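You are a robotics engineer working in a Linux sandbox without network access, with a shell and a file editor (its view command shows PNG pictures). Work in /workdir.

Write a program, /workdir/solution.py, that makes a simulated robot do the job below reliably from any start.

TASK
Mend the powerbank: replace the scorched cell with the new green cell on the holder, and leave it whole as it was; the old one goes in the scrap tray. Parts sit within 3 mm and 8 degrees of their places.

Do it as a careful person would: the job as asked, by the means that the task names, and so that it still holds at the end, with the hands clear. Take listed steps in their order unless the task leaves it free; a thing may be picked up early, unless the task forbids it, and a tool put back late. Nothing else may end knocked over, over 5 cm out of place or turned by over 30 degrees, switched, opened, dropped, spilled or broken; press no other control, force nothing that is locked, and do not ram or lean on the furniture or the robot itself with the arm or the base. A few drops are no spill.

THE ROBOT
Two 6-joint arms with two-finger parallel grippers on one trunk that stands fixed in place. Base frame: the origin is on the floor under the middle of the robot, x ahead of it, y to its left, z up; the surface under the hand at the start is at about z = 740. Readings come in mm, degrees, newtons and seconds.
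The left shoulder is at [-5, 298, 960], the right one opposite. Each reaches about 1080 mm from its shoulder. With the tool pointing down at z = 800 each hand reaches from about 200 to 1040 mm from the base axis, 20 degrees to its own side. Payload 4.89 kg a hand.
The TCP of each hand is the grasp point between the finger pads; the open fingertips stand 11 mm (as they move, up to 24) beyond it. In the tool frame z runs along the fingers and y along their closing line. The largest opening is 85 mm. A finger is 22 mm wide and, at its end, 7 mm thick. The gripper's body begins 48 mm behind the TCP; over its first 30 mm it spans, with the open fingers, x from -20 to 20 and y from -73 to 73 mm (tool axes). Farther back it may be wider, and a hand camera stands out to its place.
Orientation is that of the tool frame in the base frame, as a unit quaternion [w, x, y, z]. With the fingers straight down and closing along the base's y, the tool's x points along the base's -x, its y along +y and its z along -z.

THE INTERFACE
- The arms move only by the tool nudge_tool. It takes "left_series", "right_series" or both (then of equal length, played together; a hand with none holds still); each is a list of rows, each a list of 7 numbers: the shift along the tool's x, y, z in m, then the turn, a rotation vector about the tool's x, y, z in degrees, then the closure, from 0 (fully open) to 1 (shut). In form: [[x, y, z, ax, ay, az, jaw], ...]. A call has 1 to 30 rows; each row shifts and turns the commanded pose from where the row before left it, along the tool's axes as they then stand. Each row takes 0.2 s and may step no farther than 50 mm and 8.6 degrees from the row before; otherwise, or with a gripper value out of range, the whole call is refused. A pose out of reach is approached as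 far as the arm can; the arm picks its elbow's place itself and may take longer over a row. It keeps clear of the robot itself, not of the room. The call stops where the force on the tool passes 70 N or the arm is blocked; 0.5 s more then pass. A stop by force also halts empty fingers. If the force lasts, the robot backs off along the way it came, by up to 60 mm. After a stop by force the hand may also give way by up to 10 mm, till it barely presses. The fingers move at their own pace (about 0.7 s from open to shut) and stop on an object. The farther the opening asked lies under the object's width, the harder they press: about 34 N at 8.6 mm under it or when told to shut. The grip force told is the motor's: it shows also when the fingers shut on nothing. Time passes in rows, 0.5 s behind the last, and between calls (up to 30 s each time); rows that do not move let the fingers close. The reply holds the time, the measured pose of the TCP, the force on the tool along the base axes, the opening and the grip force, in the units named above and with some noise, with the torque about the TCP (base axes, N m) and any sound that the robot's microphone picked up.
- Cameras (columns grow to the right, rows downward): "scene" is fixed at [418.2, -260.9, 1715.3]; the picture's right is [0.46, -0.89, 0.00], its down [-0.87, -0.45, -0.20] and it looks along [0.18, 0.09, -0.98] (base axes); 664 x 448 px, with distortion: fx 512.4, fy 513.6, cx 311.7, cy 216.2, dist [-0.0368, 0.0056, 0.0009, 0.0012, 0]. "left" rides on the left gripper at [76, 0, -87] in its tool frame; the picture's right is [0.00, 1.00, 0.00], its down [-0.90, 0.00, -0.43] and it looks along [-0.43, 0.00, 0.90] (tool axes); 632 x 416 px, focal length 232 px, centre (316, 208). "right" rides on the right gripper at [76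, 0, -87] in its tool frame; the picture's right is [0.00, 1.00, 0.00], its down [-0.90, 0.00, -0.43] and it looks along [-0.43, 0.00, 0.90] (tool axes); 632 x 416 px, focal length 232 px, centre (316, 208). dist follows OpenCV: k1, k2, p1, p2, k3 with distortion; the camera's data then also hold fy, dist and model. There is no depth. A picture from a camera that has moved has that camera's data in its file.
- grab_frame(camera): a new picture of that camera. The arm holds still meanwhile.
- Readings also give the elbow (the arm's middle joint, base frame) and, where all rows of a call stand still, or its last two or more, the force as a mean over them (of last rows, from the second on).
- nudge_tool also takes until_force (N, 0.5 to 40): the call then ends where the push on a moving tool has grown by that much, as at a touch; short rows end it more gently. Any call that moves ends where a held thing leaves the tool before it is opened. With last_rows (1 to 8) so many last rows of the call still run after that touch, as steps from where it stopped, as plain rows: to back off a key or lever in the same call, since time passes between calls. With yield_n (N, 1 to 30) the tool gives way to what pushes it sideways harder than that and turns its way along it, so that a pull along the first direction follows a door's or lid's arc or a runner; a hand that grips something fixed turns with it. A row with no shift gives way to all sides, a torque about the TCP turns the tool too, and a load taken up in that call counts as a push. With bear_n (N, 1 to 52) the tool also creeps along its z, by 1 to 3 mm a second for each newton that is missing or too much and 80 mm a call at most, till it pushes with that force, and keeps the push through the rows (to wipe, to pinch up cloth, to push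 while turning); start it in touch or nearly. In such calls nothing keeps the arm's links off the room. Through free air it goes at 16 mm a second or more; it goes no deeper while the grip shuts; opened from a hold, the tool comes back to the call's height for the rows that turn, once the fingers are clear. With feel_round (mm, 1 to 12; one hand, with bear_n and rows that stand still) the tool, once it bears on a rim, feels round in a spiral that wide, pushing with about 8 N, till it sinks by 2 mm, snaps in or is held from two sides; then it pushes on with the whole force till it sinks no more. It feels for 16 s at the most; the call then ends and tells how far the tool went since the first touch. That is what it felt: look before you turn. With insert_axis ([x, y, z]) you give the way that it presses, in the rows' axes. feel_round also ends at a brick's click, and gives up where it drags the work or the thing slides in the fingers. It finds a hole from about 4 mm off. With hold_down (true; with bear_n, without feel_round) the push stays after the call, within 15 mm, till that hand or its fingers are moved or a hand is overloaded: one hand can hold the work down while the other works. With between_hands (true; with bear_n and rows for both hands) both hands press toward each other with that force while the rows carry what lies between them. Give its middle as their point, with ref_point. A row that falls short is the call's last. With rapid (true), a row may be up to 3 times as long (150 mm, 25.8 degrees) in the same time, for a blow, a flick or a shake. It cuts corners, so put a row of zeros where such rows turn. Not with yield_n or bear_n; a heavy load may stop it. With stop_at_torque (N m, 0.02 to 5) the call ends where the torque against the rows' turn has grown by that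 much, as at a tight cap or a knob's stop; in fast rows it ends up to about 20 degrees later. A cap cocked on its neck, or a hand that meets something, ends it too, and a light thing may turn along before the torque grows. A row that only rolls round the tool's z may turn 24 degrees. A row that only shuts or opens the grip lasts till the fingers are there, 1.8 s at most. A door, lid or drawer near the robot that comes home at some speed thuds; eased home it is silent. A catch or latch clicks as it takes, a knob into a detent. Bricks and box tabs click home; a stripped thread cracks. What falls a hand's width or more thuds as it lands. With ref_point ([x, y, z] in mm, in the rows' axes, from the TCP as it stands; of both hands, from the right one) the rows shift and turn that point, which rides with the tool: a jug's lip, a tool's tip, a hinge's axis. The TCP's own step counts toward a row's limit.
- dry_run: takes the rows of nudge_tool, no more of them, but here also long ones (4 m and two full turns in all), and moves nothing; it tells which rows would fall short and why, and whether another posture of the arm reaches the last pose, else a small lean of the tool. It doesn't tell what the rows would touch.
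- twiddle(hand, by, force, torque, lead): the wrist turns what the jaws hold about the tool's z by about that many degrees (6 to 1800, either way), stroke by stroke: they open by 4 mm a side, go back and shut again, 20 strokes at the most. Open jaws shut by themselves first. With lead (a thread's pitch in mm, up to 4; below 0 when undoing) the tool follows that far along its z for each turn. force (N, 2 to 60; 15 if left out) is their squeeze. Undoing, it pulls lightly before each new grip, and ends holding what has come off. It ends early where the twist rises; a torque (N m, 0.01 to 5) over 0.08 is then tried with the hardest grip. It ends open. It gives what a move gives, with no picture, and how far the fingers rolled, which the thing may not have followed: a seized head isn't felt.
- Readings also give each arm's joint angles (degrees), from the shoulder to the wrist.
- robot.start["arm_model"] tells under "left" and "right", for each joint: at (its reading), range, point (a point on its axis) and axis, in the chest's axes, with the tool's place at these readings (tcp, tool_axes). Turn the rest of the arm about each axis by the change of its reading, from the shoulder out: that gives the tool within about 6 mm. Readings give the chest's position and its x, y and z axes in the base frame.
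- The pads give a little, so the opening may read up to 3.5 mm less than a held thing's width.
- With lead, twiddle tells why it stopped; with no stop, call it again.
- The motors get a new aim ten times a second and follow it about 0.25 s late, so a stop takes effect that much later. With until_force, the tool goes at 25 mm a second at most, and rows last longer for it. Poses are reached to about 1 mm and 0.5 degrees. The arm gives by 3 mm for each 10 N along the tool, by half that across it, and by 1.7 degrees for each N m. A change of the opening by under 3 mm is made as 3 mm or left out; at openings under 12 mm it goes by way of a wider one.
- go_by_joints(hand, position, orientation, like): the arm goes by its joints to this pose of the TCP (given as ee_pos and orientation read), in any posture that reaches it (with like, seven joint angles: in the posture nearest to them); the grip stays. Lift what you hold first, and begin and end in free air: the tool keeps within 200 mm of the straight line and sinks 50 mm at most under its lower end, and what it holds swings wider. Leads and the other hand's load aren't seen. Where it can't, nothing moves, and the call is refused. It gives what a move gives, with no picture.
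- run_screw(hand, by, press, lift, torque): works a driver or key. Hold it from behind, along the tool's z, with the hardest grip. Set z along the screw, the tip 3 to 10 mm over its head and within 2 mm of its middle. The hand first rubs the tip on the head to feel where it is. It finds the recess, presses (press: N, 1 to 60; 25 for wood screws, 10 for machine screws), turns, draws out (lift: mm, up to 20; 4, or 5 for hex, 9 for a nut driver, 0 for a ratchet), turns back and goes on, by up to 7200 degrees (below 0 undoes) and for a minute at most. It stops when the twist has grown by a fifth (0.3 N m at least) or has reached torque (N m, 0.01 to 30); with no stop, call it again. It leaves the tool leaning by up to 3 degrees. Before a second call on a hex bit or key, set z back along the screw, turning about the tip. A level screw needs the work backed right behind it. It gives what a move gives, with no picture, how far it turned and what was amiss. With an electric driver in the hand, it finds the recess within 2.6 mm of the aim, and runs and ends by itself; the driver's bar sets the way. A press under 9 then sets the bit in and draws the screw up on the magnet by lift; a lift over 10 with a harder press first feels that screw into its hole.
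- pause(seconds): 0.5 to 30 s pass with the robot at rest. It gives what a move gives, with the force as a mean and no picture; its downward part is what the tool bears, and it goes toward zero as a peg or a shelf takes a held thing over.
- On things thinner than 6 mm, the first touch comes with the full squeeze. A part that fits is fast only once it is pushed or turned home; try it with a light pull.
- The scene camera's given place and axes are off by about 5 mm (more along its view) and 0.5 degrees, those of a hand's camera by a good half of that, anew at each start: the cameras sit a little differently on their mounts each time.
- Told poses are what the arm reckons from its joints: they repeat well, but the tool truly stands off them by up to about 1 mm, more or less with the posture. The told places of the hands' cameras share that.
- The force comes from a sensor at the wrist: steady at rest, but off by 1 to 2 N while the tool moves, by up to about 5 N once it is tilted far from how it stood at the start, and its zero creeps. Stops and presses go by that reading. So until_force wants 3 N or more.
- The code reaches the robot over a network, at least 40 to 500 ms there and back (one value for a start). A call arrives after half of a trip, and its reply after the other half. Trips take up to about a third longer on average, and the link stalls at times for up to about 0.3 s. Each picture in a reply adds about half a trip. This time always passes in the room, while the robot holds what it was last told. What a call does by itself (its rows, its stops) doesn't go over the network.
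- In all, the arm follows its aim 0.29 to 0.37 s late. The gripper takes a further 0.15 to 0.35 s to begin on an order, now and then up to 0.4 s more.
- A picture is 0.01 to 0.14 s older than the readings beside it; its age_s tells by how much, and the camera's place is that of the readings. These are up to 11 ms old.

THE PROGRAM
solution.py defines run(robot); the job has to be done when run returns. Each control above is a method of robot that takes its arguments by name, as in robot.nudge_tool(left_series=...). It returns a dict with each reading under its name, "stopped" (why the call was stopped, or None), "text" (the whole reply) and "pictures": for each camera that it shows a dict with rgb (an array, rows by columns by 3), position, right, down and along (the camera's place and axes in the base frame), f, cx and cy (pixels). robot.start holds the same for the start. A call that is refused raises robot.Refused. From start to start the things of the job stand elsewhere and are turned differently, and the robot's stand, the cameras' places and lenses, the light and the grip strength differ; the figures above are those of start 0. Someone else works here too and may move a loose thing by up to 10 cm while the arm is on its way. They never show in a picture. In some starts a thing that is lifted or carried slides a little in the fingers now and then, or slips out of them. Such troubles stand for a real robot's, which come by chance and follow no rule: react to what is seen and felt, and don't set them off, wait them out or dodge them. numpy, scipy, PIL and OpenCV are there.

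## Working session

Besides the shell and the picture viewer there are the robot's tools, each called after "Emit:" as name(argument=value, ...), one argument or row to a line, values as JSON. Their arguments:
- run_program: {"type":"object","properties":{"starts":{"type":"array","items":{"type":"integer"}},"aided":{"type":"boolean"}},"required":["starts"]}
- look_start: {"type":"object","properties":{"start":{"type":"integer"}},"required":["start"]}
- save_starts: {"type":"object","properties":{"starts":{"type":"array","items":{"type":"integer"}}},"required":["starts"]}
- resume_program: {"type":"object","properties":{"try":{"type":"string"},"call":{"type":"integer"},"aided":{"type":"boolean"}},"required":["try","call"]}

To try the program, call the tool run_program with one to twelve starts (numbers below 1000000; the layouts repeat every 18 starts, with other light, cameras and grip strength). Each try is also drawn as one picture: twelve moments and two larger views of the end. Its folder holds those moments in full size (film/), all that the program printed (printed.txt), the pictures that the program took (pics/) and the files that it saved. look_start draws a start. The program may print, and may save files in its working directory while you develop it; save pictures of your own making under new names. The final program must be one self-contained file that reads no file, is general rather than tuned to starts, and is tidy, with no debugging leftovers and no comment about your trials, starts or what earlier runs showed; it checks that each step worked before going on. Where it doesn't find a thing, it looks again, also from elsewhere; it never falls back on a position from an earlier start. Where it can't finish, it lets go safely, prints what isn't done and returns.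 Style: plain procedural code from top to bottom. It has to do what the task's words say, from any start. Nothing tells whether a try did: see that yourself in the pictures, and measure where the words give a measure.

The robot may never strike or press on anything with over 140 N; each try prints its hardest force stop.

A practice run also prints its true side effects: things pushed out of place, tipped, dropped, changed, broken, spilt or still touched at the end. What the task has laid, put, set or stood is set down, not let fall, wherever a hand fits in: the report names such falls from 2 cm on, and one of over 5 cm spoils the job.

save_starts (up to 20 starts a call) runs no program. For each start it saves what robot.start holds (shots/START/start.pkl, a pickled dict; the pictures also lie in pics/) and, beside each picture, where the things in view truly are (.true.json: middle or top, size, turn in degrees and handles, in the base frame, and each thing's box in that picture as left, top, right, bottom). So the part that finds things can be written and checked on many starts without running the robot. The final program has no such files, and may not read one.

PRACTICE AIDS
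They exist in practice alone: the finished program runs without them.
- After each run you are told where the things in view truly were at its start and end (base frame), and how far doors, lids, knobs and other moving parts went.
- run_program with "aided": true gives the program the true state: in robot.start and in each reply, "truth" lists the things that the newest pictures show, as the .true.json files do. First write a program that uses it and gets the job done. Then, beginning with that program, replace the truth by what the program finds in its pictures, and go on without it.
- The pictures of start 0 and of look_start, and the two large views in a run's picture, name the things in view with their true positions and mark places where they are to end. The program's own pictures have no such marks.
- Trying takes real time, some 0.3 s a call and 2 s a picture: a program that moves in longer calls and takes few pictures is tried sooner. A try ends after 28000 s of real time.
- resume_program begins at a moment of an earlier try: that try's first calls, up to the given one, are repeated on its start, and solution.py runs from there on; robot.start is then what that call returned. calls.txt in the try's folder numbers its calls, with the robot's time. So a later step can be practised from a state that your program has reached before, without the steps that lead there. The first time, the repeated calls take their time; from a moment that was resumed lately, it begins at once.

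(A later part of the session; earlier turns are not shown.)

View /workdir/view/scenes0.png

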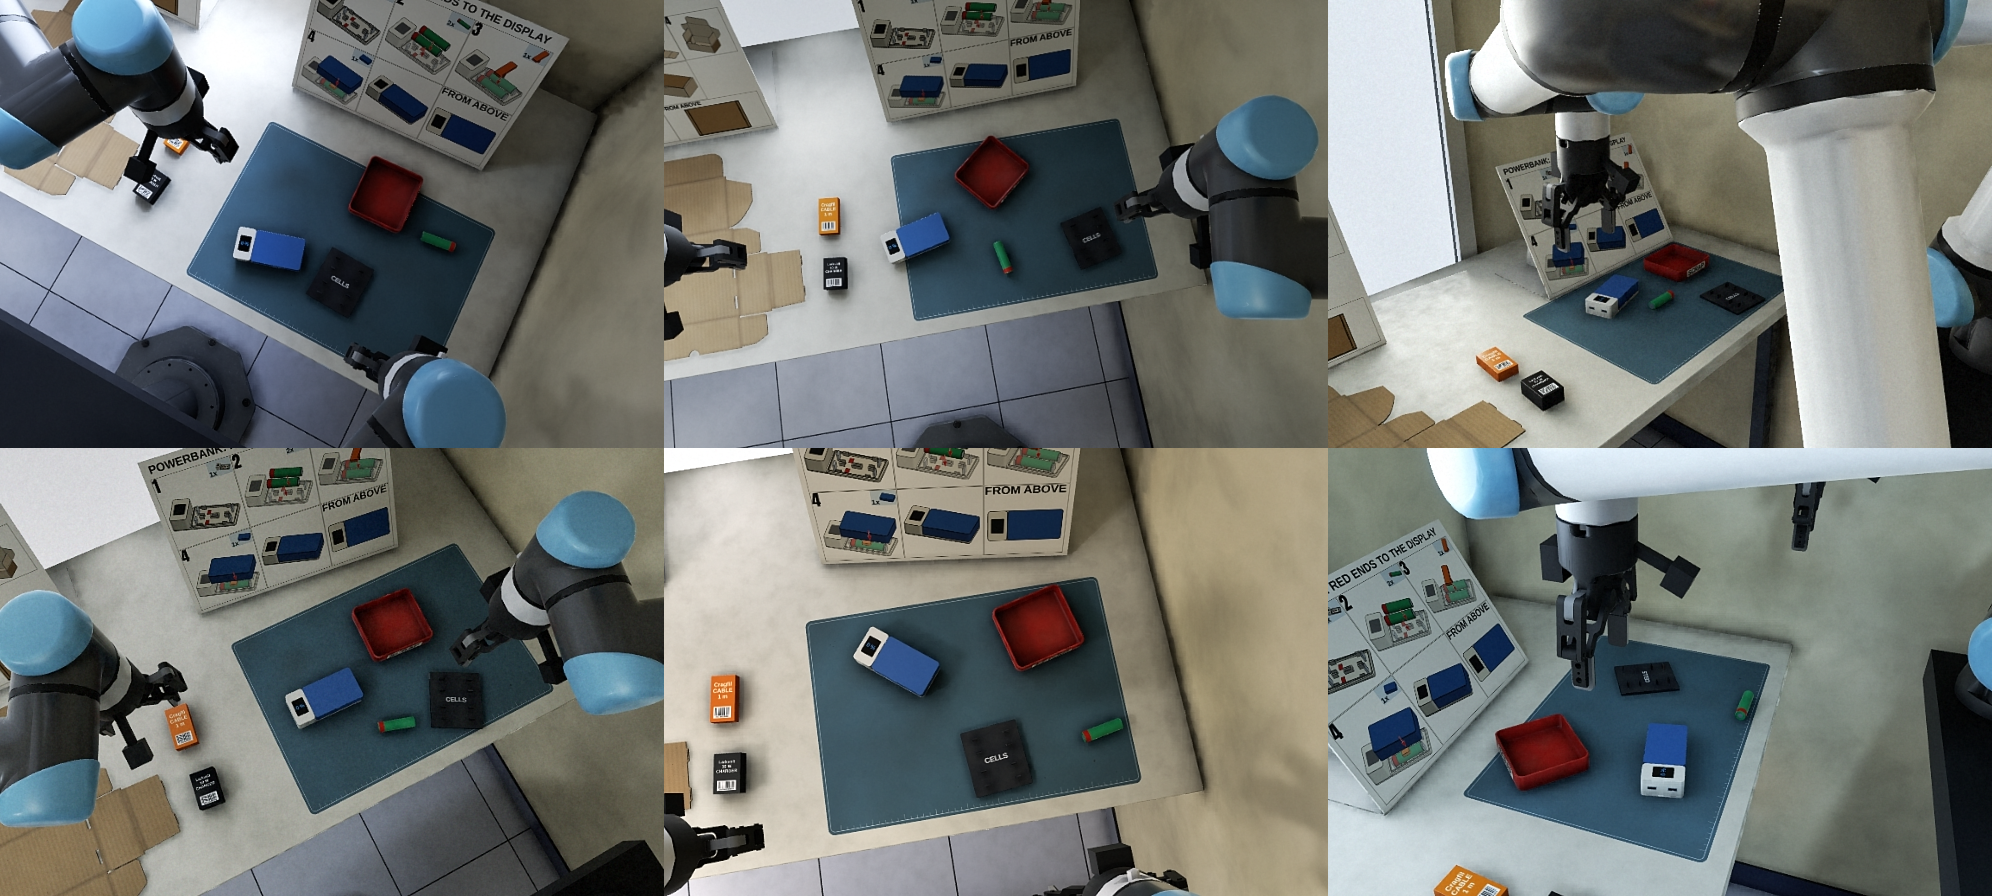

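View /workdir/view/scenes1.png

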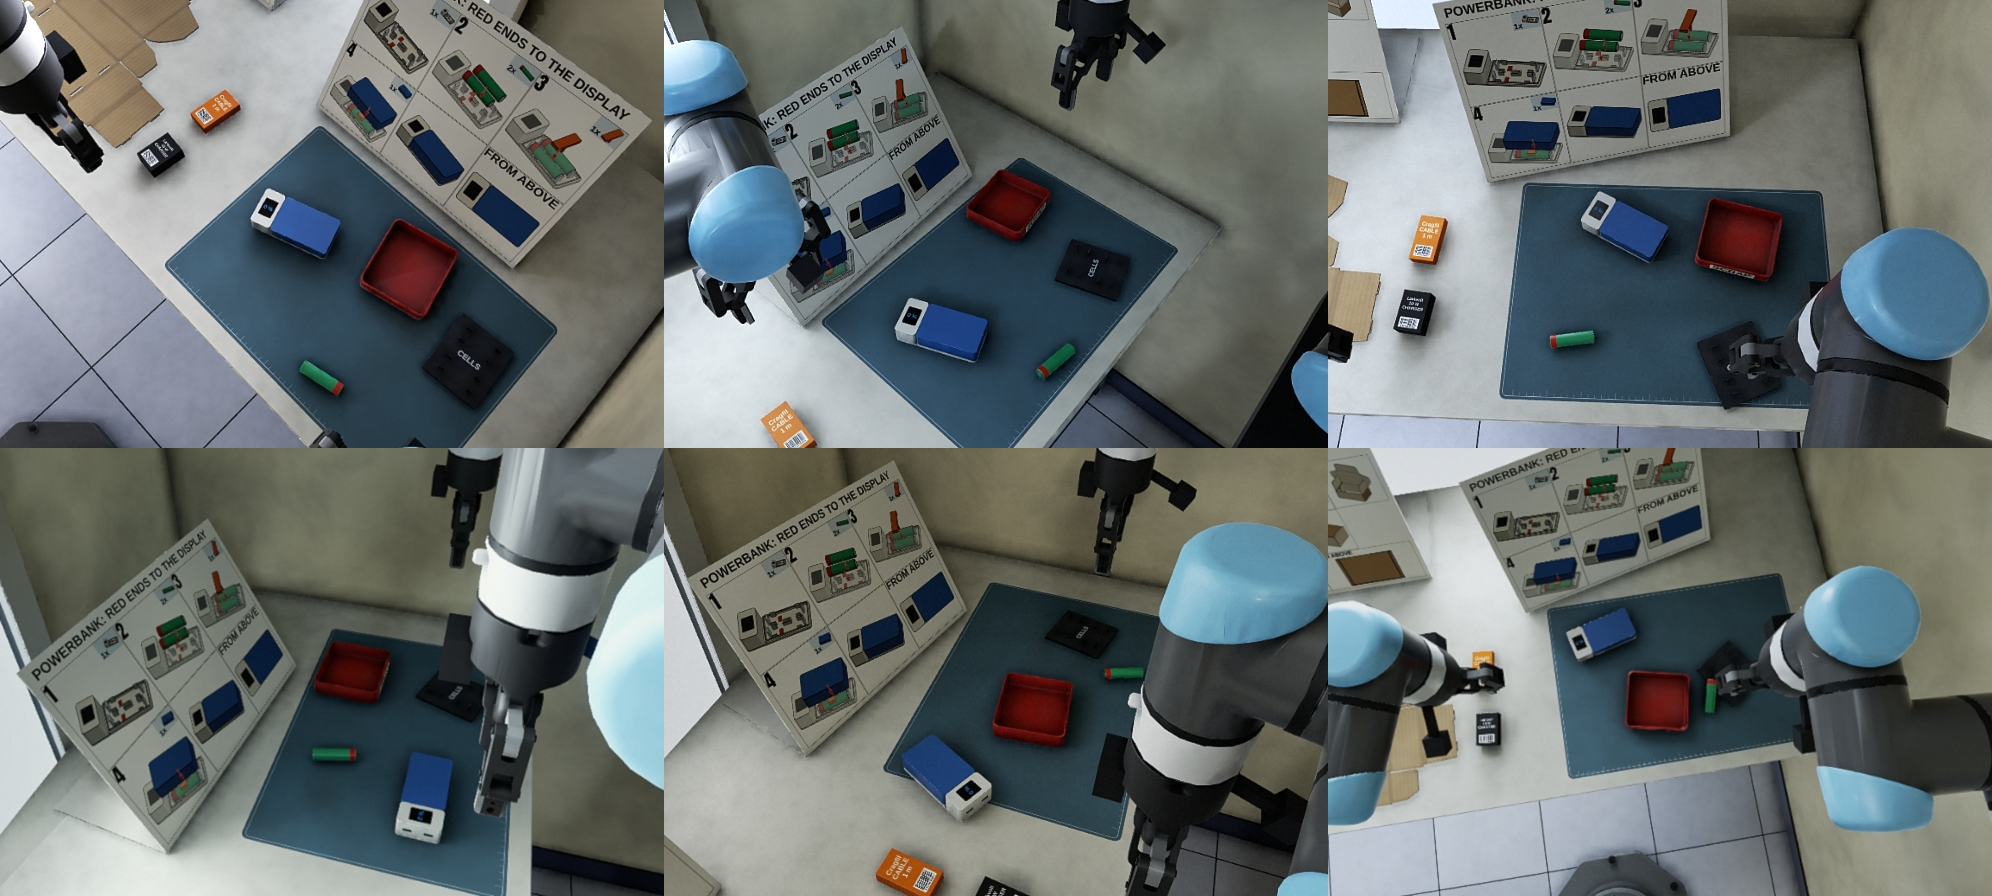

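View /workdir/view/scenes2.png

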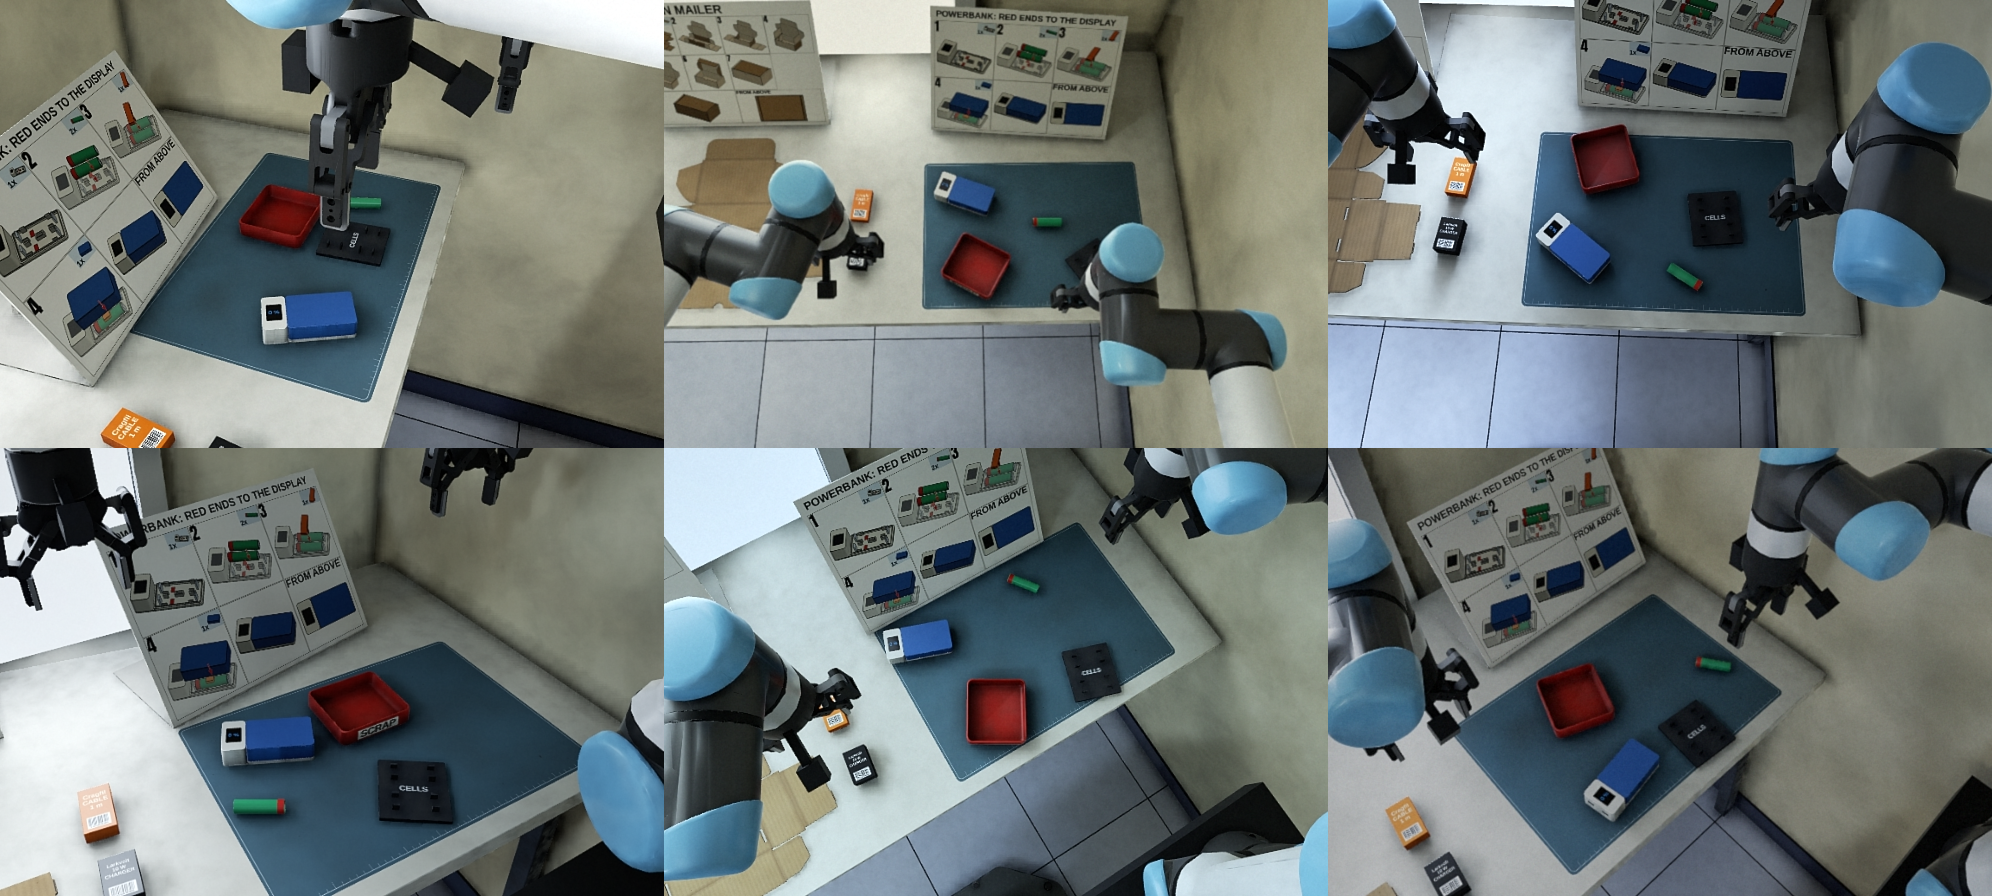

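```bash
cd /workdir && python3 -c "
from PIL import Image
a=Image.open('shots/6/pics/000_scene.png').crop((310,0,660,270)).resize((1400,1080),Image.LANCZOS).rotate(30,Image.BICUBIC)
a.save('view/a.png')
a=Image.open('shots/8/pics/000_scene.png').crop((110,0,410,180)).resize((1500,900),Image.LANCZOS)
a.save('view/b.png')
"
```

```text
(no output)
```

View /workdir/view/a.png

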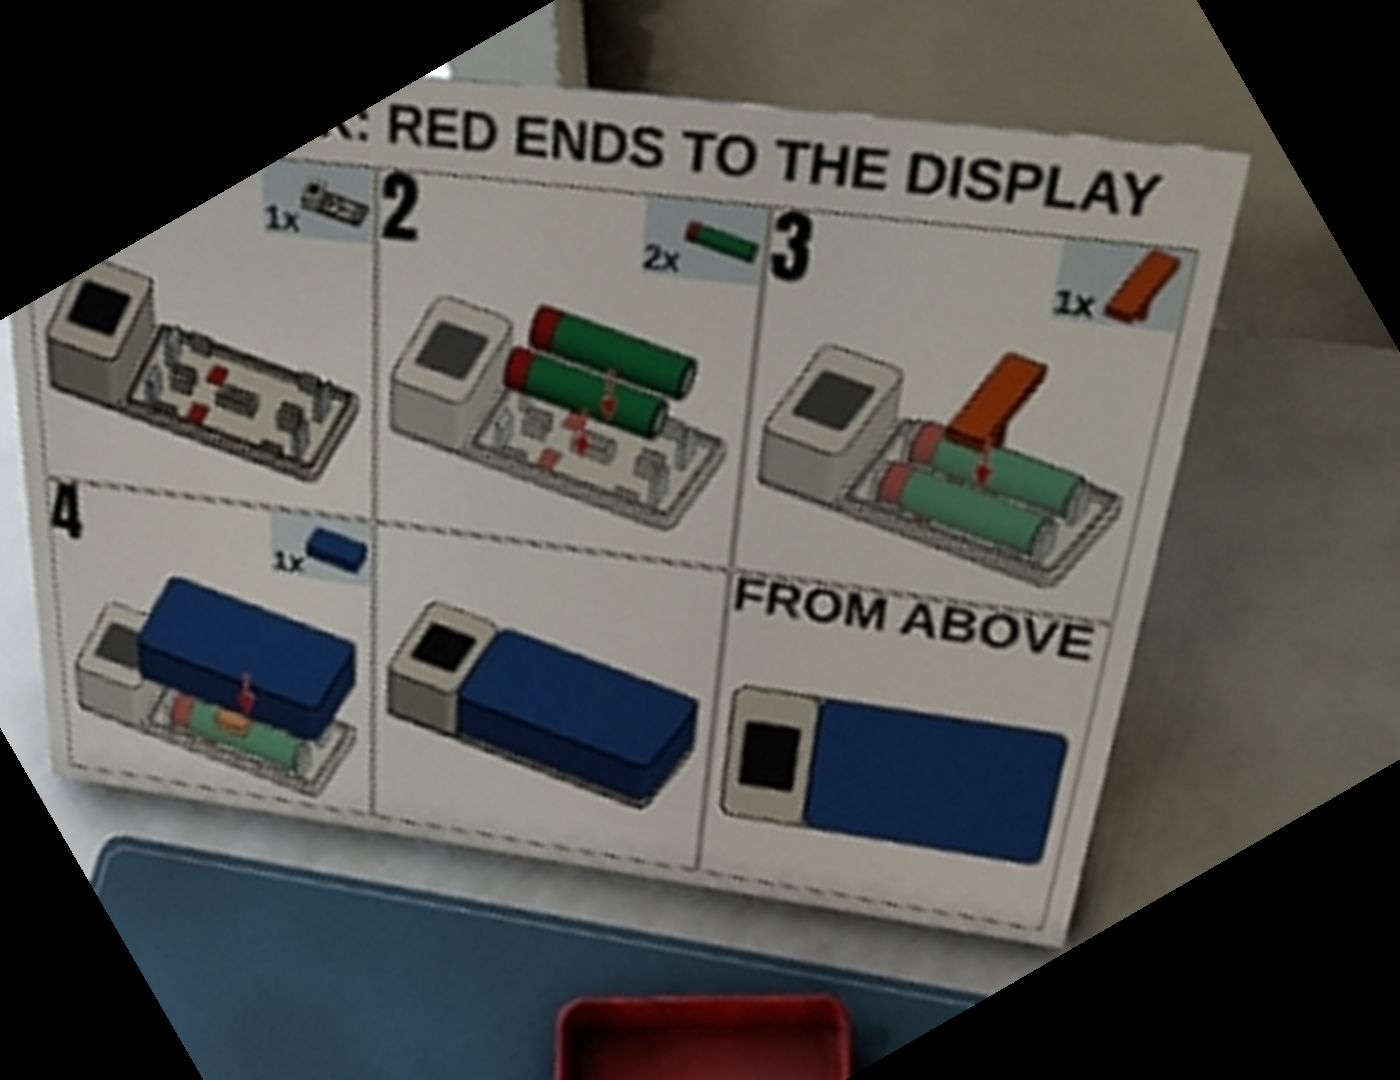

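```bash
cd /workdir && mkdir -p dev && cat > dev/lib0.py <<'E'
import numpy as np, cv2
from scipy.spatial.transform import Rotation as Rot
S = {}
def note(r):
    for k,v in r.items():
        if k not in ('pictures',): S[k]=v
    return r
def pose(h):
    q=S[h+'_orientation']
    return np.array(S[h+'_ee_pos'],float), Rot.from_quat([q[1],q[2],q[3],q[0]]).as_matrix()
def down(yaw, tilt=0.0):
    """tool x points along yaw; tilt leans the fingers toward tool x"""
    a=np.radians(yaw)
    x=np.array([np.cos(a),np.sin(a),0]); z=np.array([0,0,-1.0])
    return np.column_stack([x,np.cross(z,x),z])@Rot.from_euler('y',tilt,degrees=True).as_matrix()
JAW={'left':0.0,'right':0.0}
def rows_to(p0,R0,p,R,jaw,step=40,turn=8):
    rv=Rot.from_matrix(R0.T@R).as_rotvec(degrees=True)
    n=max(1,int(np.ceil(np.linalg.norm(p-p0)/step)),int(np.ceil(np.linalg.norm(rv)/turn)))
    rows=[];Rc=R0
    for i in range(n):
        rows.append([*(Rc.T@(p-p0)/n/1000),*(rv/n),jaw])
        Rc=Rc@Rot.from_rotvec(rv/n,degrees=True).as_matrix()
    return [[float(v) for v in r] for r in rows]
def show(h,tag=''):
    print(tag,'t',S['t'],h,S[h+'_ee_pos'],S[h+'_orientation'],'F',S[h+'_ft_force'],'T',S[h+'_ft_torque'],'w',S[h+'_gripper_width'],S[h+'_gripper_force'],'stop',S['stopped'], [l for l in S['text'].split('\n') if not l.startswith(('left_','right_','chest','t:'))])
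def move(robot,h,p,R=None,jaw=None,step=40,turn=8,**kw):
    p0,R0=pose(h)
    if R is None: R=R0
    if jaw is not None: JAW[h]=jaw
    rows=rows_to(p0,R0,np.array(p,float),R,JAW[h],step,turn)
    for i in range(0,len(rows),30):
        r=note(robot.nudge_tool(**{h+'_series':rows[i:i+30]},**kw))
        if r['stopped']: break
    show(h,'move->%s'%np.round(p,1))
    return r
def grip(robot,h,jaw,n=1):
    JAW[h]=jaw
    r=note(robot.nudge_tool(**{h+'_series':[[0,0,0,0,0,0,jaw]]*n}))
    show(h,'grip')
    return r
def snap(robot,c):
    r=robot.grab_frame(camera=c)
    for t in r.get('truth',[]) or []:
        if 'centre' in t: TR[t['name']]=t
    return r
TR={}
def start(robot):
    note(robot.start)
    for t in robot.start.get('truth',[]) or []:
        if 'centre' in t: TR[t['name']]=t
def truth():
    for n,t in TR.items():
        if 'mailer' not in n and 'box' not in n: print('   ',{k:v for k,v in t.items() if k!='box'})
def frame(c,yaw):
    a=np.radians(yaw)
    return lambda x,y,z: np.array([c[0]+x*np.cos(a)-y*np.sin(a),c[1]+x*np.sin(a)+y*np.cos(a),740+z])
E
cat > dev/e1.py <<'E'
def run(robot):
    start(robot); truth()
    pb=TR['powerbank']; yaw=pb['yaw']; P=frame(pb['centre'],yaw)
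    r=move(robot,'left',[500,250,1040])
    print(r['text'], r.keys(), list(r['pictures']))
    move(robot,'right',P(17,0,150),down(yaw))
    snap(robot,'right')
    move(robot,'right',P(0,0,70),down(yaw))
    snap(robot,'right')
    move(robot,'right',P(100,0,200),down(yaw))
    Rl=down(yaw,55)
    move(robot,'left',P(-120,0,150),Rl)
    print(S['text'])
    snap(robot,'left')
    move(robot,'left',P(-57,0,23)-Rl[:,2]*50,Rl)
    snap(robot,'left')
    move(robot,'left',P(-57,0,23),Rl,step=10,until_force=8)
    grip(robot,'left',1.0)
    note(robot.pause(seconds=0.5)); show('left')
    snap(robot,'left'); snap(robot,'scene')
    move(robot,'right',P(17,0,100),down(yaw))
    snap(robot,'right'); truth()
    pb=TR['powerbank']; yaw=pb['yaw']; P=frame(pb['centre'],yaw)
    move(robot,'right',P(17,0,32),down(yaw),step=10,until_force=8)
    snap(robot,'left'); snap(robot,'right')
    grip(robot,'right',1.0)
    snap(robot,'left'); snap(robot,'right'); snap(robot,'scene')
    for i in range(12):
        note(robot.nudge_tool(right_series=[[0,0,-0.0015,0,0,0,1.0]])); show('right'); show('left')
    snap(robot,'left'); snap(robot,'right'); truth()
E
cat dev/lib0.py dev/e1.py > solution.py
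```

```text
(no output)
```

Emit:
run_program(
  starts=[0],
  aided=true,
)

```text
start 0: the program ran to its end; ended at 49 s after 38 calls; force stops 0; side effects: bank is still touched; bank lid is still touched; picture: runs/002_start0/film.png
truly, at the start (base frame, mm): powerbank middle [500.0, -126.0, 755.0], turned -74.0 degrees; green cell middle [661.0, -405.0, 749.0], turned 96.0 degrees; powerbank lid middle [504.0, -142.0, 758.0], turned -74.0 degrees; scrap tray top [697.0, -275.0, 743.0], turned -178.0 degrees; black charger box middle [505.0, 140.0, 753.0], turned -96.0 degrees; holder middle [507.0, -272.0, 747.0], turned -93.0 degrees; orange cable box middle [625.0, 140.0, 749.0], turned -96.0 degrees; brown mailer right inner wall middle [515.0, 241.0, 741.0], turned to 0.0 degrees (shut 90.0, open 0.0); brown mailer right wall top middle [515.0, 275.0, 741.0], turned to 0.0 degrees (shut 90.0, open 0.0); scrap tray middle [697.0, -275.0, 754.0], turned 2.0 degrees; brown mailer right outer wall middle [515.0, 310.0, 741.0], turned to -0.0 degrees (shut 90.0, open 0.0); brown mailer right back ear middle [604.0, 319.0, 741.0], turned to -0.0 degrees (shut 90.0, open 0.0)
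truly, at the end (base frame, mm): powerbank middle [499.0, -126.0, 755.0], turned -74.0 degrees; green cell middle [661.0, -405.0, 749.0], turned 96.0 degrees; powerbank lid middle [504.0, -142.0, 775.0], turned -74.0 degrees; scrap tray top [697.0, -275.0, 743.0], turned -178.0 degrees; holder middle [507.0, -272.0, 747.0], turned -93.0 degrees; black charger box middle [505.0, 140.0, 753.0], turned -96.0 degrees; scrap tray middle [697.0, -275.0, 754.0], turned 2.0 degrees; orange cable box middle [625.0, 140.0, 749.0], turned -96.0 degrees; brown mailer right inner wall middle [515.0, 241.0, 741.0], turned to 0.0 degrees (shut 90.0, open 0.0); brown mailer right wall top middle [515.0, 275.0, 741.0], turned to 0.0 degrees (shut 90.0, open 0.0); brown mailer right outer wall middle [515.0, 310.0, 741.0], turned to -0.0 degrees (shut 90.0, open 0.0); brown mailer right front ear middle [426.0, 319.0, 741.0], turned to -0.0 degrees (shut 90.0, open 0.0); brown mailer right back ear middle [604.0, 319.0, 741.0], turned to -0.0 degrees (shut 90.0, open 0.0); powerbank leaflet middle [921.0, -211.0, 873.0], turned -88.0 degrees
truly, parts that move: brown mailer right inner wall turns from 90 (shut) to 0 (open) degrees: 0 at the start, 0 to 0 on the way, 0 at the end; brown mailer right wall top turns from 90 (shut) to 0 (open) degrees: 0 at the start, 0 to 0 on the way, 0 at the end; brown mailer right outer wall turns from 90 (shut) to 0 (open) degrees: -0 at the start, -0 to -0 on the way, -0 at the end; brown mailer right back ear turns from 90 (shut) to 0 (open) degrees: -0 at the start, -0 to -0 on the way, -0 at the end; brown mailer right front ear turns from 90 (shut) to 0 (open) degrees: -0 at the start, -0 to -0 on the way, -0 at the end; brown mailer front wall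 turns from 90 (shut) to 0 (open) degrees: 0 at the start, 0 to 0 on the way, 0 at the end; brown mailer right lid wing turns from 90 (shut) to 0 (open) degrees: 0 at the start, 0 to 0 on the way, 0 at the end; brown mailer back wall turns from 90 (shut) to 0 (open) degrees: -0 at the start, -0 to -0 on the way, -0 at the end
 tool's z of: [260.0, -80.0]"]
 t 44.5 right [504.1, -141.5, 785.8] [-0.001, 0.798, -0.603, -0.001] F [-0.2, -0.3, -0.9] T [0.03, -0.02, -0.05] w 59.9 33.4 stop None ["right joints allow a turn about the tool's z of: [260.0, -80.0]"]
 t 44.5 left [483.9, -71.4, 763.4] [0.278, 0.708, -0.533, 0.37] F [-0.7, -0.2, 0.7] T [-0.03, -0.05, 0.13] w 59.9 33.8 stop None ["right joints allow a turn about the tool's z of: [260.0, -80.0]"]
 t 45.7 right [503.8, -141.5, 786.5] [-0.001, 0.798, -0.603, -0.001] F [-0.1, 0.0, -0.8] T [-0.02, -0.03, -0.04] w 59.9 34.3 stop None ["right joints allow a turn about the tool's z of: [260.0, -80.0]"]
 t 45.7 left [483.9, -71.4, 763.4] [0.278, 0.708, -0.534, 0.37] F [-1.3, 0.0, 1.1] T [-0.02, -0.07, 0.2] w 59.9 33.6 stop None ["right joints allow a turn about the tool's z of: [260.0, -80.0]"]
 t 46.8 right [504.0, -141.3, 789.0] [-0.001, 0.798, -0.603, -0.001] F [-0.4, -0.2, -0.4] T [0.02, -0.09, -0.03] w 59.9 34.0 stop None ["right joints allow a turn about the tool's z of: [260.0, -80.0]"]
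 t 46.8 left [483.9, -71.4, 763.4] [0.278, 0.708, -0.533, 0.37] F [-1.2, 0.1, 1.5] T [-0.01, -0.06, 0.16] w 59.9 33.2 stop None ["right joints allow a turn about the tool's z of: [260.0, -80.0]"]
 t 47.9 right [503.8, -141.5, 789.6] [-0.001, 0.798, -0.603, -0.001] F [0.1, -0.2, -0.7] T [0.03, -0.01, -0.04] w 59.9 33.7 stop None ["right joints allow a turn about the tool's z of: [260.0, -80.0]"]
 t 47.9 left [483.9, -71.4, 763.4] [0.278, 0.708, -0.534, 0.37] F [-1.4, 0.0, 1.2] T [-0.02, -0.08, 0.14] w 59.9 33.4 stop None ["right joints allow a turn about the tool's z of: [260.0, -80.0]"]
    {'name': 'powerbank', 'centre': [499.0, -126.0, 755.0], 'size': [128.0, 60.0, 30.0], 'yaw': -74.0, 'tilt': 0, 'foot_top_z': [740.0, 770.0]}
    {'name': 'green cell', 'centre': [661.0, -405.0, 749.0], 'size': [65.0, 18.0, 18.0], 'yaw': 96.0, 'tilt': 0, 'foot_top_z': [740.0, 758.0]}
    {'name': 'powerbank lid', 'centre': [504.0, -142.0, 775.0], 'size': [94.0, 60.0, 24.0], 'yaw': -74.0, 'tilt': 0, 'foot_top_z': [763.0, 787.0]}
    {'name': 'holder', 'centre': [507.0, -272.0, 747.0], 'size': [92.0, 104.0, 15.0], 'yaw': -93.0, 'tilt': 0, 'foot_top_z': [740.0, 755.0]}
    {'name': 'scrap tray', 'centre': [697.0, -275.0, 754.0], 'size': [120.0, 110.0, 28.0], 'yaw': 2.0, 'tilt': 0, 'foot_top_z': [740.0, 768.0]}
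    {'name': 'powerbank leaflet', 'centre': [921.0, -211.0, 873.0], 'size': [420.0, 193.0, 265.0], 'yaw': -88.0, 'tilt': 0, 'foot_top_z': [740.0, 1005.0]}
```

```bash
cd /workdir; ls runs/002_start0 runs/002_start0/pics; cut -c1-330 runs/002_start0/printed.txt | sed 's/"right joints allow.*//' | head -110; cat runs/002_start0/calls.txt | head -20
```

```text
runs/002_start0:
calls.txt
film
film.png
pics
printed.txt
solution.py

runs/002_start0/pics:
000_left.json
000_left.png
000_right.json
000_right.png
000_scene.json
000_scene.png
004_right.json
004_right.png
006_right.json
006_right.png
010_left.json
010_left.png
012_left.json
012_left.png
017_left.json
017_left.png
018_scene.json
018_scene.png
020_right.json
020_right.png
023_left.json
023_left.png
024_right.json
024_right.png
026_left.json
026_left.png
027_right.json
027_right.png
028_scene.json
028_scene.png
043_left.json
043_left.png
044_right.json
044_right.png
    {'name': 'powerbank', 'centre': [500.0, -126.0, 755.0], 'size': [128.0, 60.0, 30.0], 'yaw': -74.0, 'tilt': 0, 'foot_top_z': [740.0, 770.0]}
    {'name': 'green cell', 'centre': [661.0, -405.0, 749.0], 'size': [65.0, 18.0, 18.0], 'yaw': 96.0, 'tilt': 0, 'foot_top_z': [740.0, 758.0]}
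    {'name': 'powerbank lid', 'centre': [504.0, -142.0, 758.0], 'size': [94.0, 60.0, 24.0], 'yaw': -74.0, 'tilt': 0, 'foot_top_z': [746.0, 770.0]}
    {'name': 'holder', 'centre': [507.0, -272.0, 747.0], 'size': [92.0, 104.0, 15.0], 'yaw': -93.0, 'tilt': 0, 'foot_top_z': [740.0, 755.0]}
    {'name': 'scrap tray', 'centre': [697.0, -275.0, 754.0], 'size': [120.0, 110.0, 28.0], 'yaw': 2.0, 'tilt': 0, 'foot_top_z': [740.0, 768.0]}
move->[ 500  250 1040] t 2.2 left [499.7, 250.2, 1039.9] [0.001, 0.0, 1.0, -0.002] F [-0.2, -0.3, 0.0] T [0.05, -0.02, 0.0] w 85.1 0.0 stop None ["left joints allow a turn about the tool's z of: [180.0, -170.0]"]
t: 2.2
left_ee_pos: [499.7, 250.2, 1039.9]
left_orientation: [0.001, 0.0, 1.0, -0.002]
left_ft_force: [-0.2, -0.3, 0.0]
left_ft_torque: [0.05, -0.02, 0.0]
left_gripper_width: 85.1
left_gripper_force: 0.0
left_joint angles: [4.5, -3.7, 0.0, 108.8, 105.3, 89.8, 4.5]
left_elbow: [32.1, 415.1, 1383.9]
right_ee_pos: [405.3, -387.3, 1031.3]
right_orientation: [0.0, -0.001, 1.0, -0.001]
right_ft_force: [0.3, 0.2, 0.0]
right_ft_torque: [-0.01, 0.05, -0.02]
right_gripper_width: 85.1
right_gripper_force: 0.1
right_joint angles: [-17.3, -22.7, 0.0, 124.3, 101.7, 90.0, -17.3]
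right_elbow: [-94.0, -365.0, 1352.0]
left joints allow a turn about the tool's z of: [180.0, -170.0]
chest position: [-0.1, -0.2, 960.0]
chest axes: [[1.0, 0.0001, 0.0001], [-0.0001, 1.0, 0.0], [-0.0001, 0.0, 1.0]] dict_keys(['stopped', 'text', 't', 'left_ee_pos', 'left_orientation', 'left_ft_force', 'left_ft_torque', 'left_gripper_width', 'left_gripper_force', 'left_joint angles', 'left_elbow', 'right_ee_pos', 'right_orientation', 'right_ft_force', 'right_ft_tor
move->[ 504.7 -142.3  890. ] t 5.9 right [505.2, -141.9, 889.5] [-0.001, 0.798, -0.603, 0.0] F [-0.1, -0.4, 0.1] T [0.05, -0.04, -0.01] w 85.1 0.0 stop None [
move->[ 500. -126.  810.] t 8.0 right [499.8, -126.5, 810.4] [0.001, 0.798, -0.603, -0.001] F [0.4, -0.2, -0.1] T [0.01, 0.04, 0.0] w 85.1 0.1 stop None [
move->[ 527.6 -222.1  940. ] t 10.6 right [527.7, -222.1, 939.7] [-0.001, 0.8, -0.6, -0.001] F [0.3, -0.1, -0.3] T [-0.02, 0.05, -0.03] w 85.1 0.1 stop None [
move->[466.9 -10.6 890. ] t 14.5 left [467.1, -11.0, 889.9] [0.278, 0.71, -0.532, 0.369] F [-1.0, -0.2, 0.8] T [0.1, -0.01, 0.13] w 85.1 0.0 stop None ["left joints allow a turn about the tool's z of: [310.0, -30.0]"]
t: 14.5
left_ee_pos: [467.1, -11.0, 889.9]
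left_orientation: [0.278, 0.71, -0.532, 0.369]
left_ft_force: [-1.0, -0.2, 0.8]
left_ft_torque: [0.1, -0.01, 0.13]
left_gripper_width: 85.1
left_gripper_force: 0.0
left_joint angles: [16.0, 27.2, 0.0, 133.3, 197.8, 46.1, 137.7]
left_elbow: [244.8, 359.9, 1337.9]
right_ee_pos: [527.9, -222.0, 939.6]
right_orientation: [-0.001, 0.801, -0.599, -0.001]
right_ft_force: [0.4, -0.2, -0.5]
right_ft_torque: [-0.01, 0.03, 0.0]
right_gripper_width: 85.1
right_gripper_force: 0.0
right_joint angles: [7.6, 7.1, 0.0, 113.6, 120.7, 89.8, -98.8]
right_elbow: [111.1, -406.1, 1382.1]
left joints allow a turn about the tool's z of: [310.0, -30.0]
chest position: [0.2, -0.2, 960.0]
chest axes: [[1.0, 0.0, -0.0002], [0.0, 1.0, 0.0], [0.0002, 0.0, 1.0]]
move->[473.  -31.8 791.7] t 16.5 left [473.6, -31.4, 791.9] [0.278, 0.708, -0.535, 0.369] F [-1.2, -1.3, 1.0] T [0.2, -0.03, 0.19] w 85.1 0.0 stop None ["left joints allow a turn about the tool's z of: [310.0, -30.0]"]
move->[484.3 -71.2 763. ] t 19.9 left [483.9, -71.6, 763.3] [0.277, 0.709, -0.534, 0.369] F [-1.6, -0.6, 0.1] T [0.04, -0.09, 0.2] w 85.1 0.1 stop None ["left joints allow a turn about the tool's z of: [320.0, -30.0]"]
grip t 22.2 left [483.7, -71.5, 763.5] [0.278, 0.708, -0.534, 0.369] F [-1.8, -0.7, 0.4] T [0.09, -0.09, 0.21] w 59.9 33.8 stop None ["left joints allow a turn about the tool's z of: [320.0, -30.0]"]
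 t 23.5 left [483.7, -71.5, 763.5] [0.278, 0.708, -0.534, 0.369] F [-1.8, -0.3, 0.2] T [0.05, -0.1, 0.19] w 59.9 32.9 stop None []
move->[ 504.7 -142.3  840. ] t 26.1 right [505.4, -142.8, 840.0] [0.002, 0.798, -0.602, 0.003] F [0.0, -0.4, 0.1] T [0.04, -0.05, -0.03] w 85.1 0.1 stop None [
    {'name': 'powerbank', 'centre': [499.0, -126.0, 755.0], 'size': [128.0, 60.0, 30.0], 'yaw': -74.0, 'tilt': 0, 'foot_top_z': [740.0, 770.0]}
    {'name': 'green cell', 'centre': [661.0, -405.0, 749.0], 'size': [65.0, 18.0, 18.0], 'yaw': 96.0, 'tilt': 0, 'foot_top_z': [740.0, 758.0]}
    {'name': 'powerbank lid', 'centre': [504.0, -142.0, 758.0], 'size': [94.0, 60.0, 24.0], 'yaw': -74.0, 'tilt': 0, 'foot_top_z': [746.0, 770.0]}
    {'name': 'holder', 'centre': [507.0, -272.0, 747.0], 'size': [92.0, 104.0, 15.0], 'yaw': -93.0, 'tilt': 0, 'foot_top_z': [740.0, 755.0]}
    {'name': 'scrap tray', 'centre': [697.0, -275.0, 754.0], 'size': [120.0, 110.0, 28.0], 'yaw': 2.0, 'tilt': 0, 'foot_top_z': [740.0, 768.0]}
    {'name': 'powerbank leaflet', 'centre': [921.0, -211.0, 873.0], 'size': [420.0, 193.0, 265.0], 'yaw': -88.0, 'tilt': 0, 'foot_top_z': [740.0, 1005.0]}
move->[ 503.7 -142.3  772. ] t 30.1 right [503.4, -141.7, 772.1] [0.0, 0.798, -0.602, -0.002] F [0.0, -0.2, 0.0] T [0.03, -0.03, -0.01] w 85.1 0.1 stop None [
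grip t 33.3 right [503.7, -141.5, 772.6] [-0.001, 0.798, -0.603, -0.001] F [-0.4, -0.3, 2.6] T [0.01, -0.06, -0.02] w 59.9 34.1 stop None [
 t 35.6 right [504.0, -141.4, 772.9] [-0.001, 0.798, -0.603, -0.001] F [0.5, 0.1, -2.4] T [-0.03, -0.08, -0.02] w 59.9 33.5 stop None [
 t 35.6 left [483.7, -71.6, 763.7] [0.278, 0.708, -0.534, 0.37] F [-2.0, -0.7, 0.7] T [0.06, -0.05, 0.12] w 59.9 34.1 stop None [
 t 36.8 right [503.9, -141.5, 773.6] [0.0, 0.798, -0.603, 0.0] F [0.2, 0.1, -4.7] T [-0.05, -0.09, -0.02] w 59.9 33.2 stop None [
 t 36.8 left [483.7, -71.6, 764.1] [0.279, 0.707, -0.533, 0.371] F [-1.5, -0.8, 2.6] T [-0.09, -0.07, 0.1] w 59.9 33.2 stop None [
 t 37.9 right [504.1, -141.5, 776.6] [-0.002, 0.798, -0.603, -0.001] F [0.2, -0.7, -1.0] T [0.08, 0.03, -0.02] w 59.9 33.9 stop None [
 t 37.9 left [483.9, -71.3, 763.4] [0.278, 0.708, -0.533, 0.37] F [-0.9, 0.3, 1.3] T [-0.01, -0.05, 0.13] w 59.9 34.1 stop None [
 t 39.0 right [504.0, -141.4, 778.1] [-0.001, 0.798, -0.603, -0.001] F [0.0, -0.1, -1.1] T [0.0, -0.03, -0.03] w 59.9 32.9 stop None [
 t 39.0 left [483.9, -71.3, 763.4] [0.278, 0.708, -0.533, 0.37] F [-1.3, 0.6, 1.3] T [-0.02, -0.07, 0.15] w 59.9 33.7 stop None [
 t 40.1 right [504.0, -141.4, 779.0] [-0.001, 0.798, -0.603, -0.001] F [-0.3, 0.1, -1.1] T [-0.02, -0.05, -0.03] w 59.9 33.5 stop None [
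 t 40.1 left [483.9, -71.4, 763.4] [0.278, 0.708, -0.533, 0.37] F [-1.5, 0.3, 1.3] T [-0.03, -0.09, 0.2] w 59.9 33.6 stop None [
 t 41.2 right [504.0, -141.5, 781.1] [-0.001, 0.798, -0.603, -0.001] F [-0.3, 0.3, -0.9] T [-0.07, -0.05, -0.03] w 59.9 33.3 stop None [
 t 41.2 left [483.9, -71.4, 763.4] [0.278, 0.708, -0.533, 0.37] F [-1.3, 0.5, 1.1] T [-0.02, -0.07, 0.16] w 59.9 33.2 stop None [
 t 42.3 right [504.0, -141.4, 782.2] [-0.001, 0.798, -0.603, -0.001] F [-0.1, 0.0, -1.3] T [-0.01, -0.03, -0.04] w 59.9 34.0 stop None [
 t 42.3 left [483.9, -71.4, 763.4] [0.278, 0.708, -0.533, 0.37] F [-1.3, 0.5, 1.4] T [0.0, -0.07, 0.18] w 59.9 33.4 stop None [
 t 43.4 right [503.9, -141.4, 784.2] [-0.001, 0.798, -0.603, -0.001] F [-0.2, 0.0, -0.6] T [-0.02, -0.05, -0.04] w 59.9 33.1 stop None [
 t 43.4 left [483.9, -71.4, 763.4] [0.278, 0.708, -0.533, 0.37] F [-1.3, 0.1, 1.2] T [-0.01, -0.08, 0.18] w 59.9 33.8 stop None [
 t 44.5 right [504.1, -141.5, 785.8] [-0.001, 0.798, -0.603, -0.001] F [-0.2, -0.3, -0.9] T [0.03, -0.02, -0.05] w 59.9 33.4 stop None [
 t 44.5 left [483.9, -71.4, 763.4] [0.278, 0.708, -0.533, 0.37] F [-0.7, -0.2, 0.7] T [-0.03, -0.05, 0.13] w 59.9 33.8 stop None [
 t 45.7 right [503.8, -141.5, 786.5] [-0.001, 0.798, -0.603, -0.001] F [-0.1, 0.0, -0.8] T [-0.02, -0.03, -0.04] w 59.9 34.3 stop None [
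 t 45.7 left [483.9, -71.4, 763.4] [0.278, 0.708, -0.534, 0.37] F [-1.3, 0.0, 1.1] T [-0.02, -0.07, 0.2] w 59.9 33.6 stop None [
 t 46.8 right [504.0, -141.3, 789.0] [-0.001, 0.798, -0.603, -0.001] F [-0.4, -0.2, -0.4] T [0.02, -0.09, -0.03] w 59.9 34.0 stop None [
 t 46.8 left [483.9, -71.4, 763.4] [0.278, 0.708, -0.533, 0.37] F [-1.2, 0.1, 1.5] T [-0.01, -0.06, 0.16] w 59.9 33.2 stop None [
 t 47.9 right [503.8, -141.5, 789.6] [-0.001, 0.798, -0.603, -0.001] F [0.1, -0.2, -0.7] T [0.03, -0.01, -0.04] w 59.9 33.7 stop None [
 t 47.9 left [483.9, -71.4, 763.4] [0.278, 0.708, -0.534, 0.37] F [-1.4, 0.0, 1.2] T [-0.02, -0.08, 0.14] w 59.9 33.4 stop None [
    {'name': 'powerbank', 'centre': [499.0, -126.0, 755.0], 'size': [128.0, 60.0, 30.0], 'yaw': -74.0, 'tilt': 0, 'foot_top_z': [740.0, 770.0]}
    {'name': 'green cell', 'centre': [661.0, -405.0, 749.0], 'size': [65.0, 18.0, 18.0], 'yaw': 96.0, 'tilt': 0, 'foot_top_z': [740.0, 758.0]}
    {'name': 'powerbank lid', 'centre': [504.0, -142.0, 775.0], 'size': [94.0, 60.0, 24.0], 'yaw': -74.0, 'tilt': 0, 'foot_top_z': [763.0, 787.0]}
    {'name': 'holder', 'centre': [507.0, -272.0, 747.0], 'size': [92.0, 104.0, 15.0], 'yaw': -93.0, 'tilt': 0, 'foot_top_z': [740.0, 755.0]}
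    {'name': 'scrap tray', 'centre': [697.0, -275.0, 754.0], 'size': [120.0, 110.0, 28.0], 'yaw': 2.0, 'tilt': 0, 'foot_top_z': [740.0, 768.0]}
    {'name': 'powerbank leaflet', 'centre': [921.0, -211.0, 873.0], 'size': [420.0, 193.0, 265.0], 'yaw': -88.0, 'tilt': 0, 'foot_top_z': [740.0, 1005.0]}
1 2.2 s nudge_tool
2 5.9 s nudge_tool
3 6.3 s grab_frame
4 8.0 s nudge_tool
5 8.3 s grab_frame
6 10.6 s nudge_tool
7 14.5 s nudge_tool
8 14.8 s grab_frame
9 16.5 s nudge_tool
10 16.8 s grab_frame
11 19.9 s nudge_tool
12 22.2 s nudge_tool
13 23.5 s pause
14 23.8 s grab_frame
15 24.2 s grab_frame
16 26.1 s nudge_tool
17 26.4 s grab_frame
18 30.1 s nudge_tool
19 30.4 s grab_frame
20 30.8 s grab_frame
```

View /workdir/runs/002_start0/film.png

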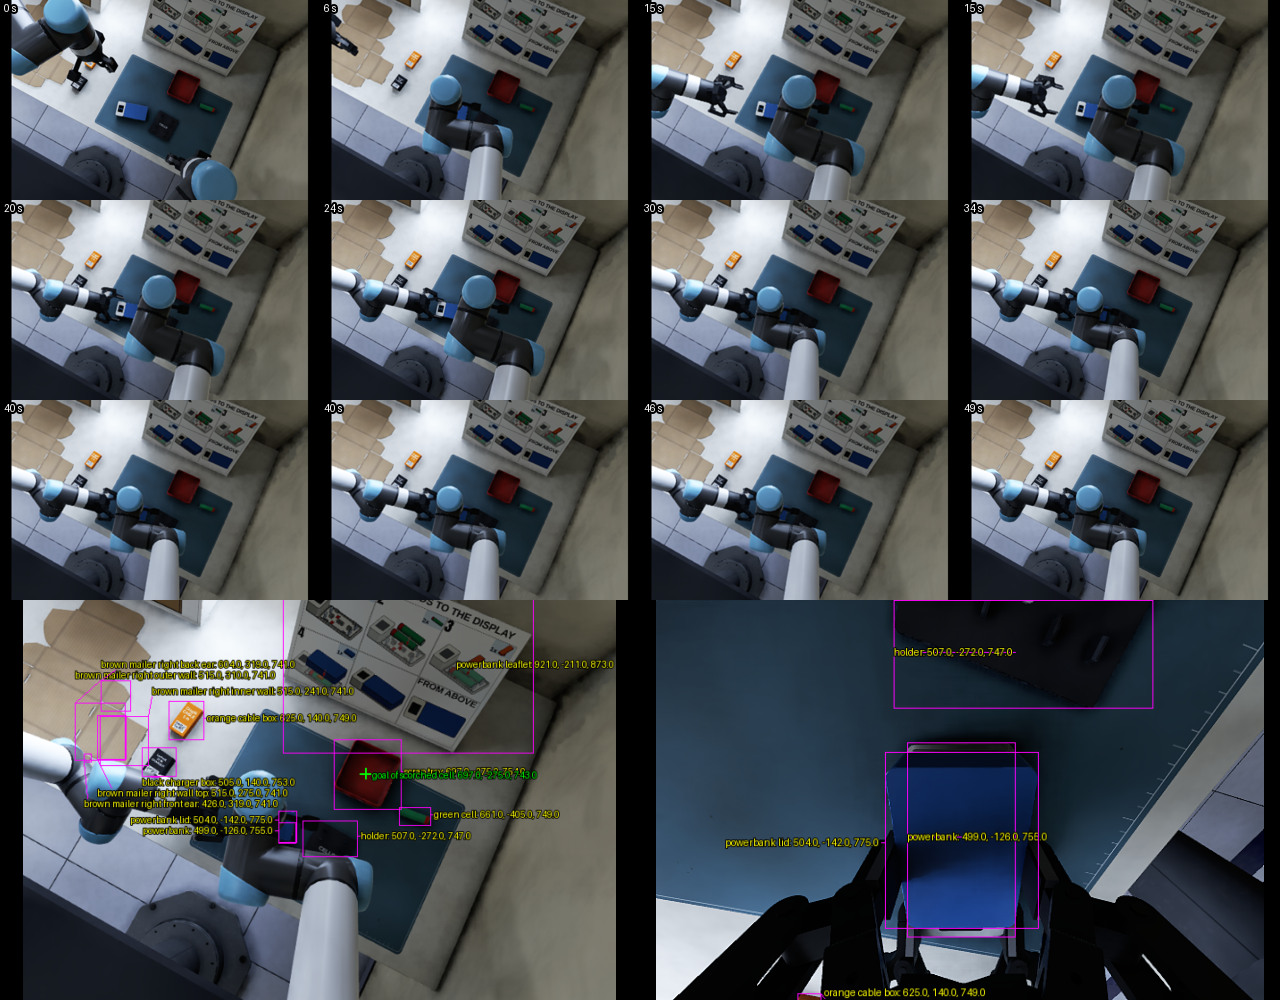

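```bash
cd /workdir && cat > mont.py <<'E'
import sys,glob
from PIL import Image, ImageDraw
# mont.py out cols scale files...
out,cols,sc=sys.argv[1],int(sys.argv[2]),float(sys.argv[3]); fs=sys.argv[4:]
crop=None; gamma=1
while fs and '=' in fs[0]:
    k,v=fs.pop(0).split('=')
    if k=='crop': crop=tuple(map(int,v.split(',')))
    if k=='gamma': gamma=float(v)
ims=[]
for f in fs:
    im=Image.open(f).convert('RGB')
    if crop: im=im.crop(crop)
    if gamma!=1: im=im.point(lambda v:int(255*(v/255)**gamma))
    im=im.resize((int(im.width*sc),int(im.height*sc)),Image.LANCZOS)
    ImageDraw.Draw(im).text((3,3),'/'.join([p for p in f.split('/') if p not in('runs','pics')]),fill=(255,255,0)); ims.append(im)
w=max(i.width for i in ims);h=max(i.height for i in ims)
W=Image.new('RGB',(w*cols,h*((len(ims)+cols-1)//cols)))
for i,im in enumerate(ims): W.paste(im,(w*(i%cols),h*(i//cols)))
W.save(out)
E
R=runs/002_start0/pics; python3 mont.py view/a.png 3 1 $R/004_right.png $R/006_right.png $R/017_left.png $R/020_right.png $R/026_left.png $R/043_left.png; cat $R/006_right.json; tail -3 runs/002_start0/calls.txt
```

```text
{"position": [520.5, -199.6, 896.4], "right": [-0.9619, -0.2733, 0.0035], "down": [-0.2454, 0.8694, 0.4288], "along": [-0.1202, 0.4117, -0.9033], "f": 232.2, "cx": 316.0, "cy": 208.0, "age_s": 0.04}36 47.9 s nudge_tool
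37 48.2 s grab_frame
38 48.7 s grab_frame
```

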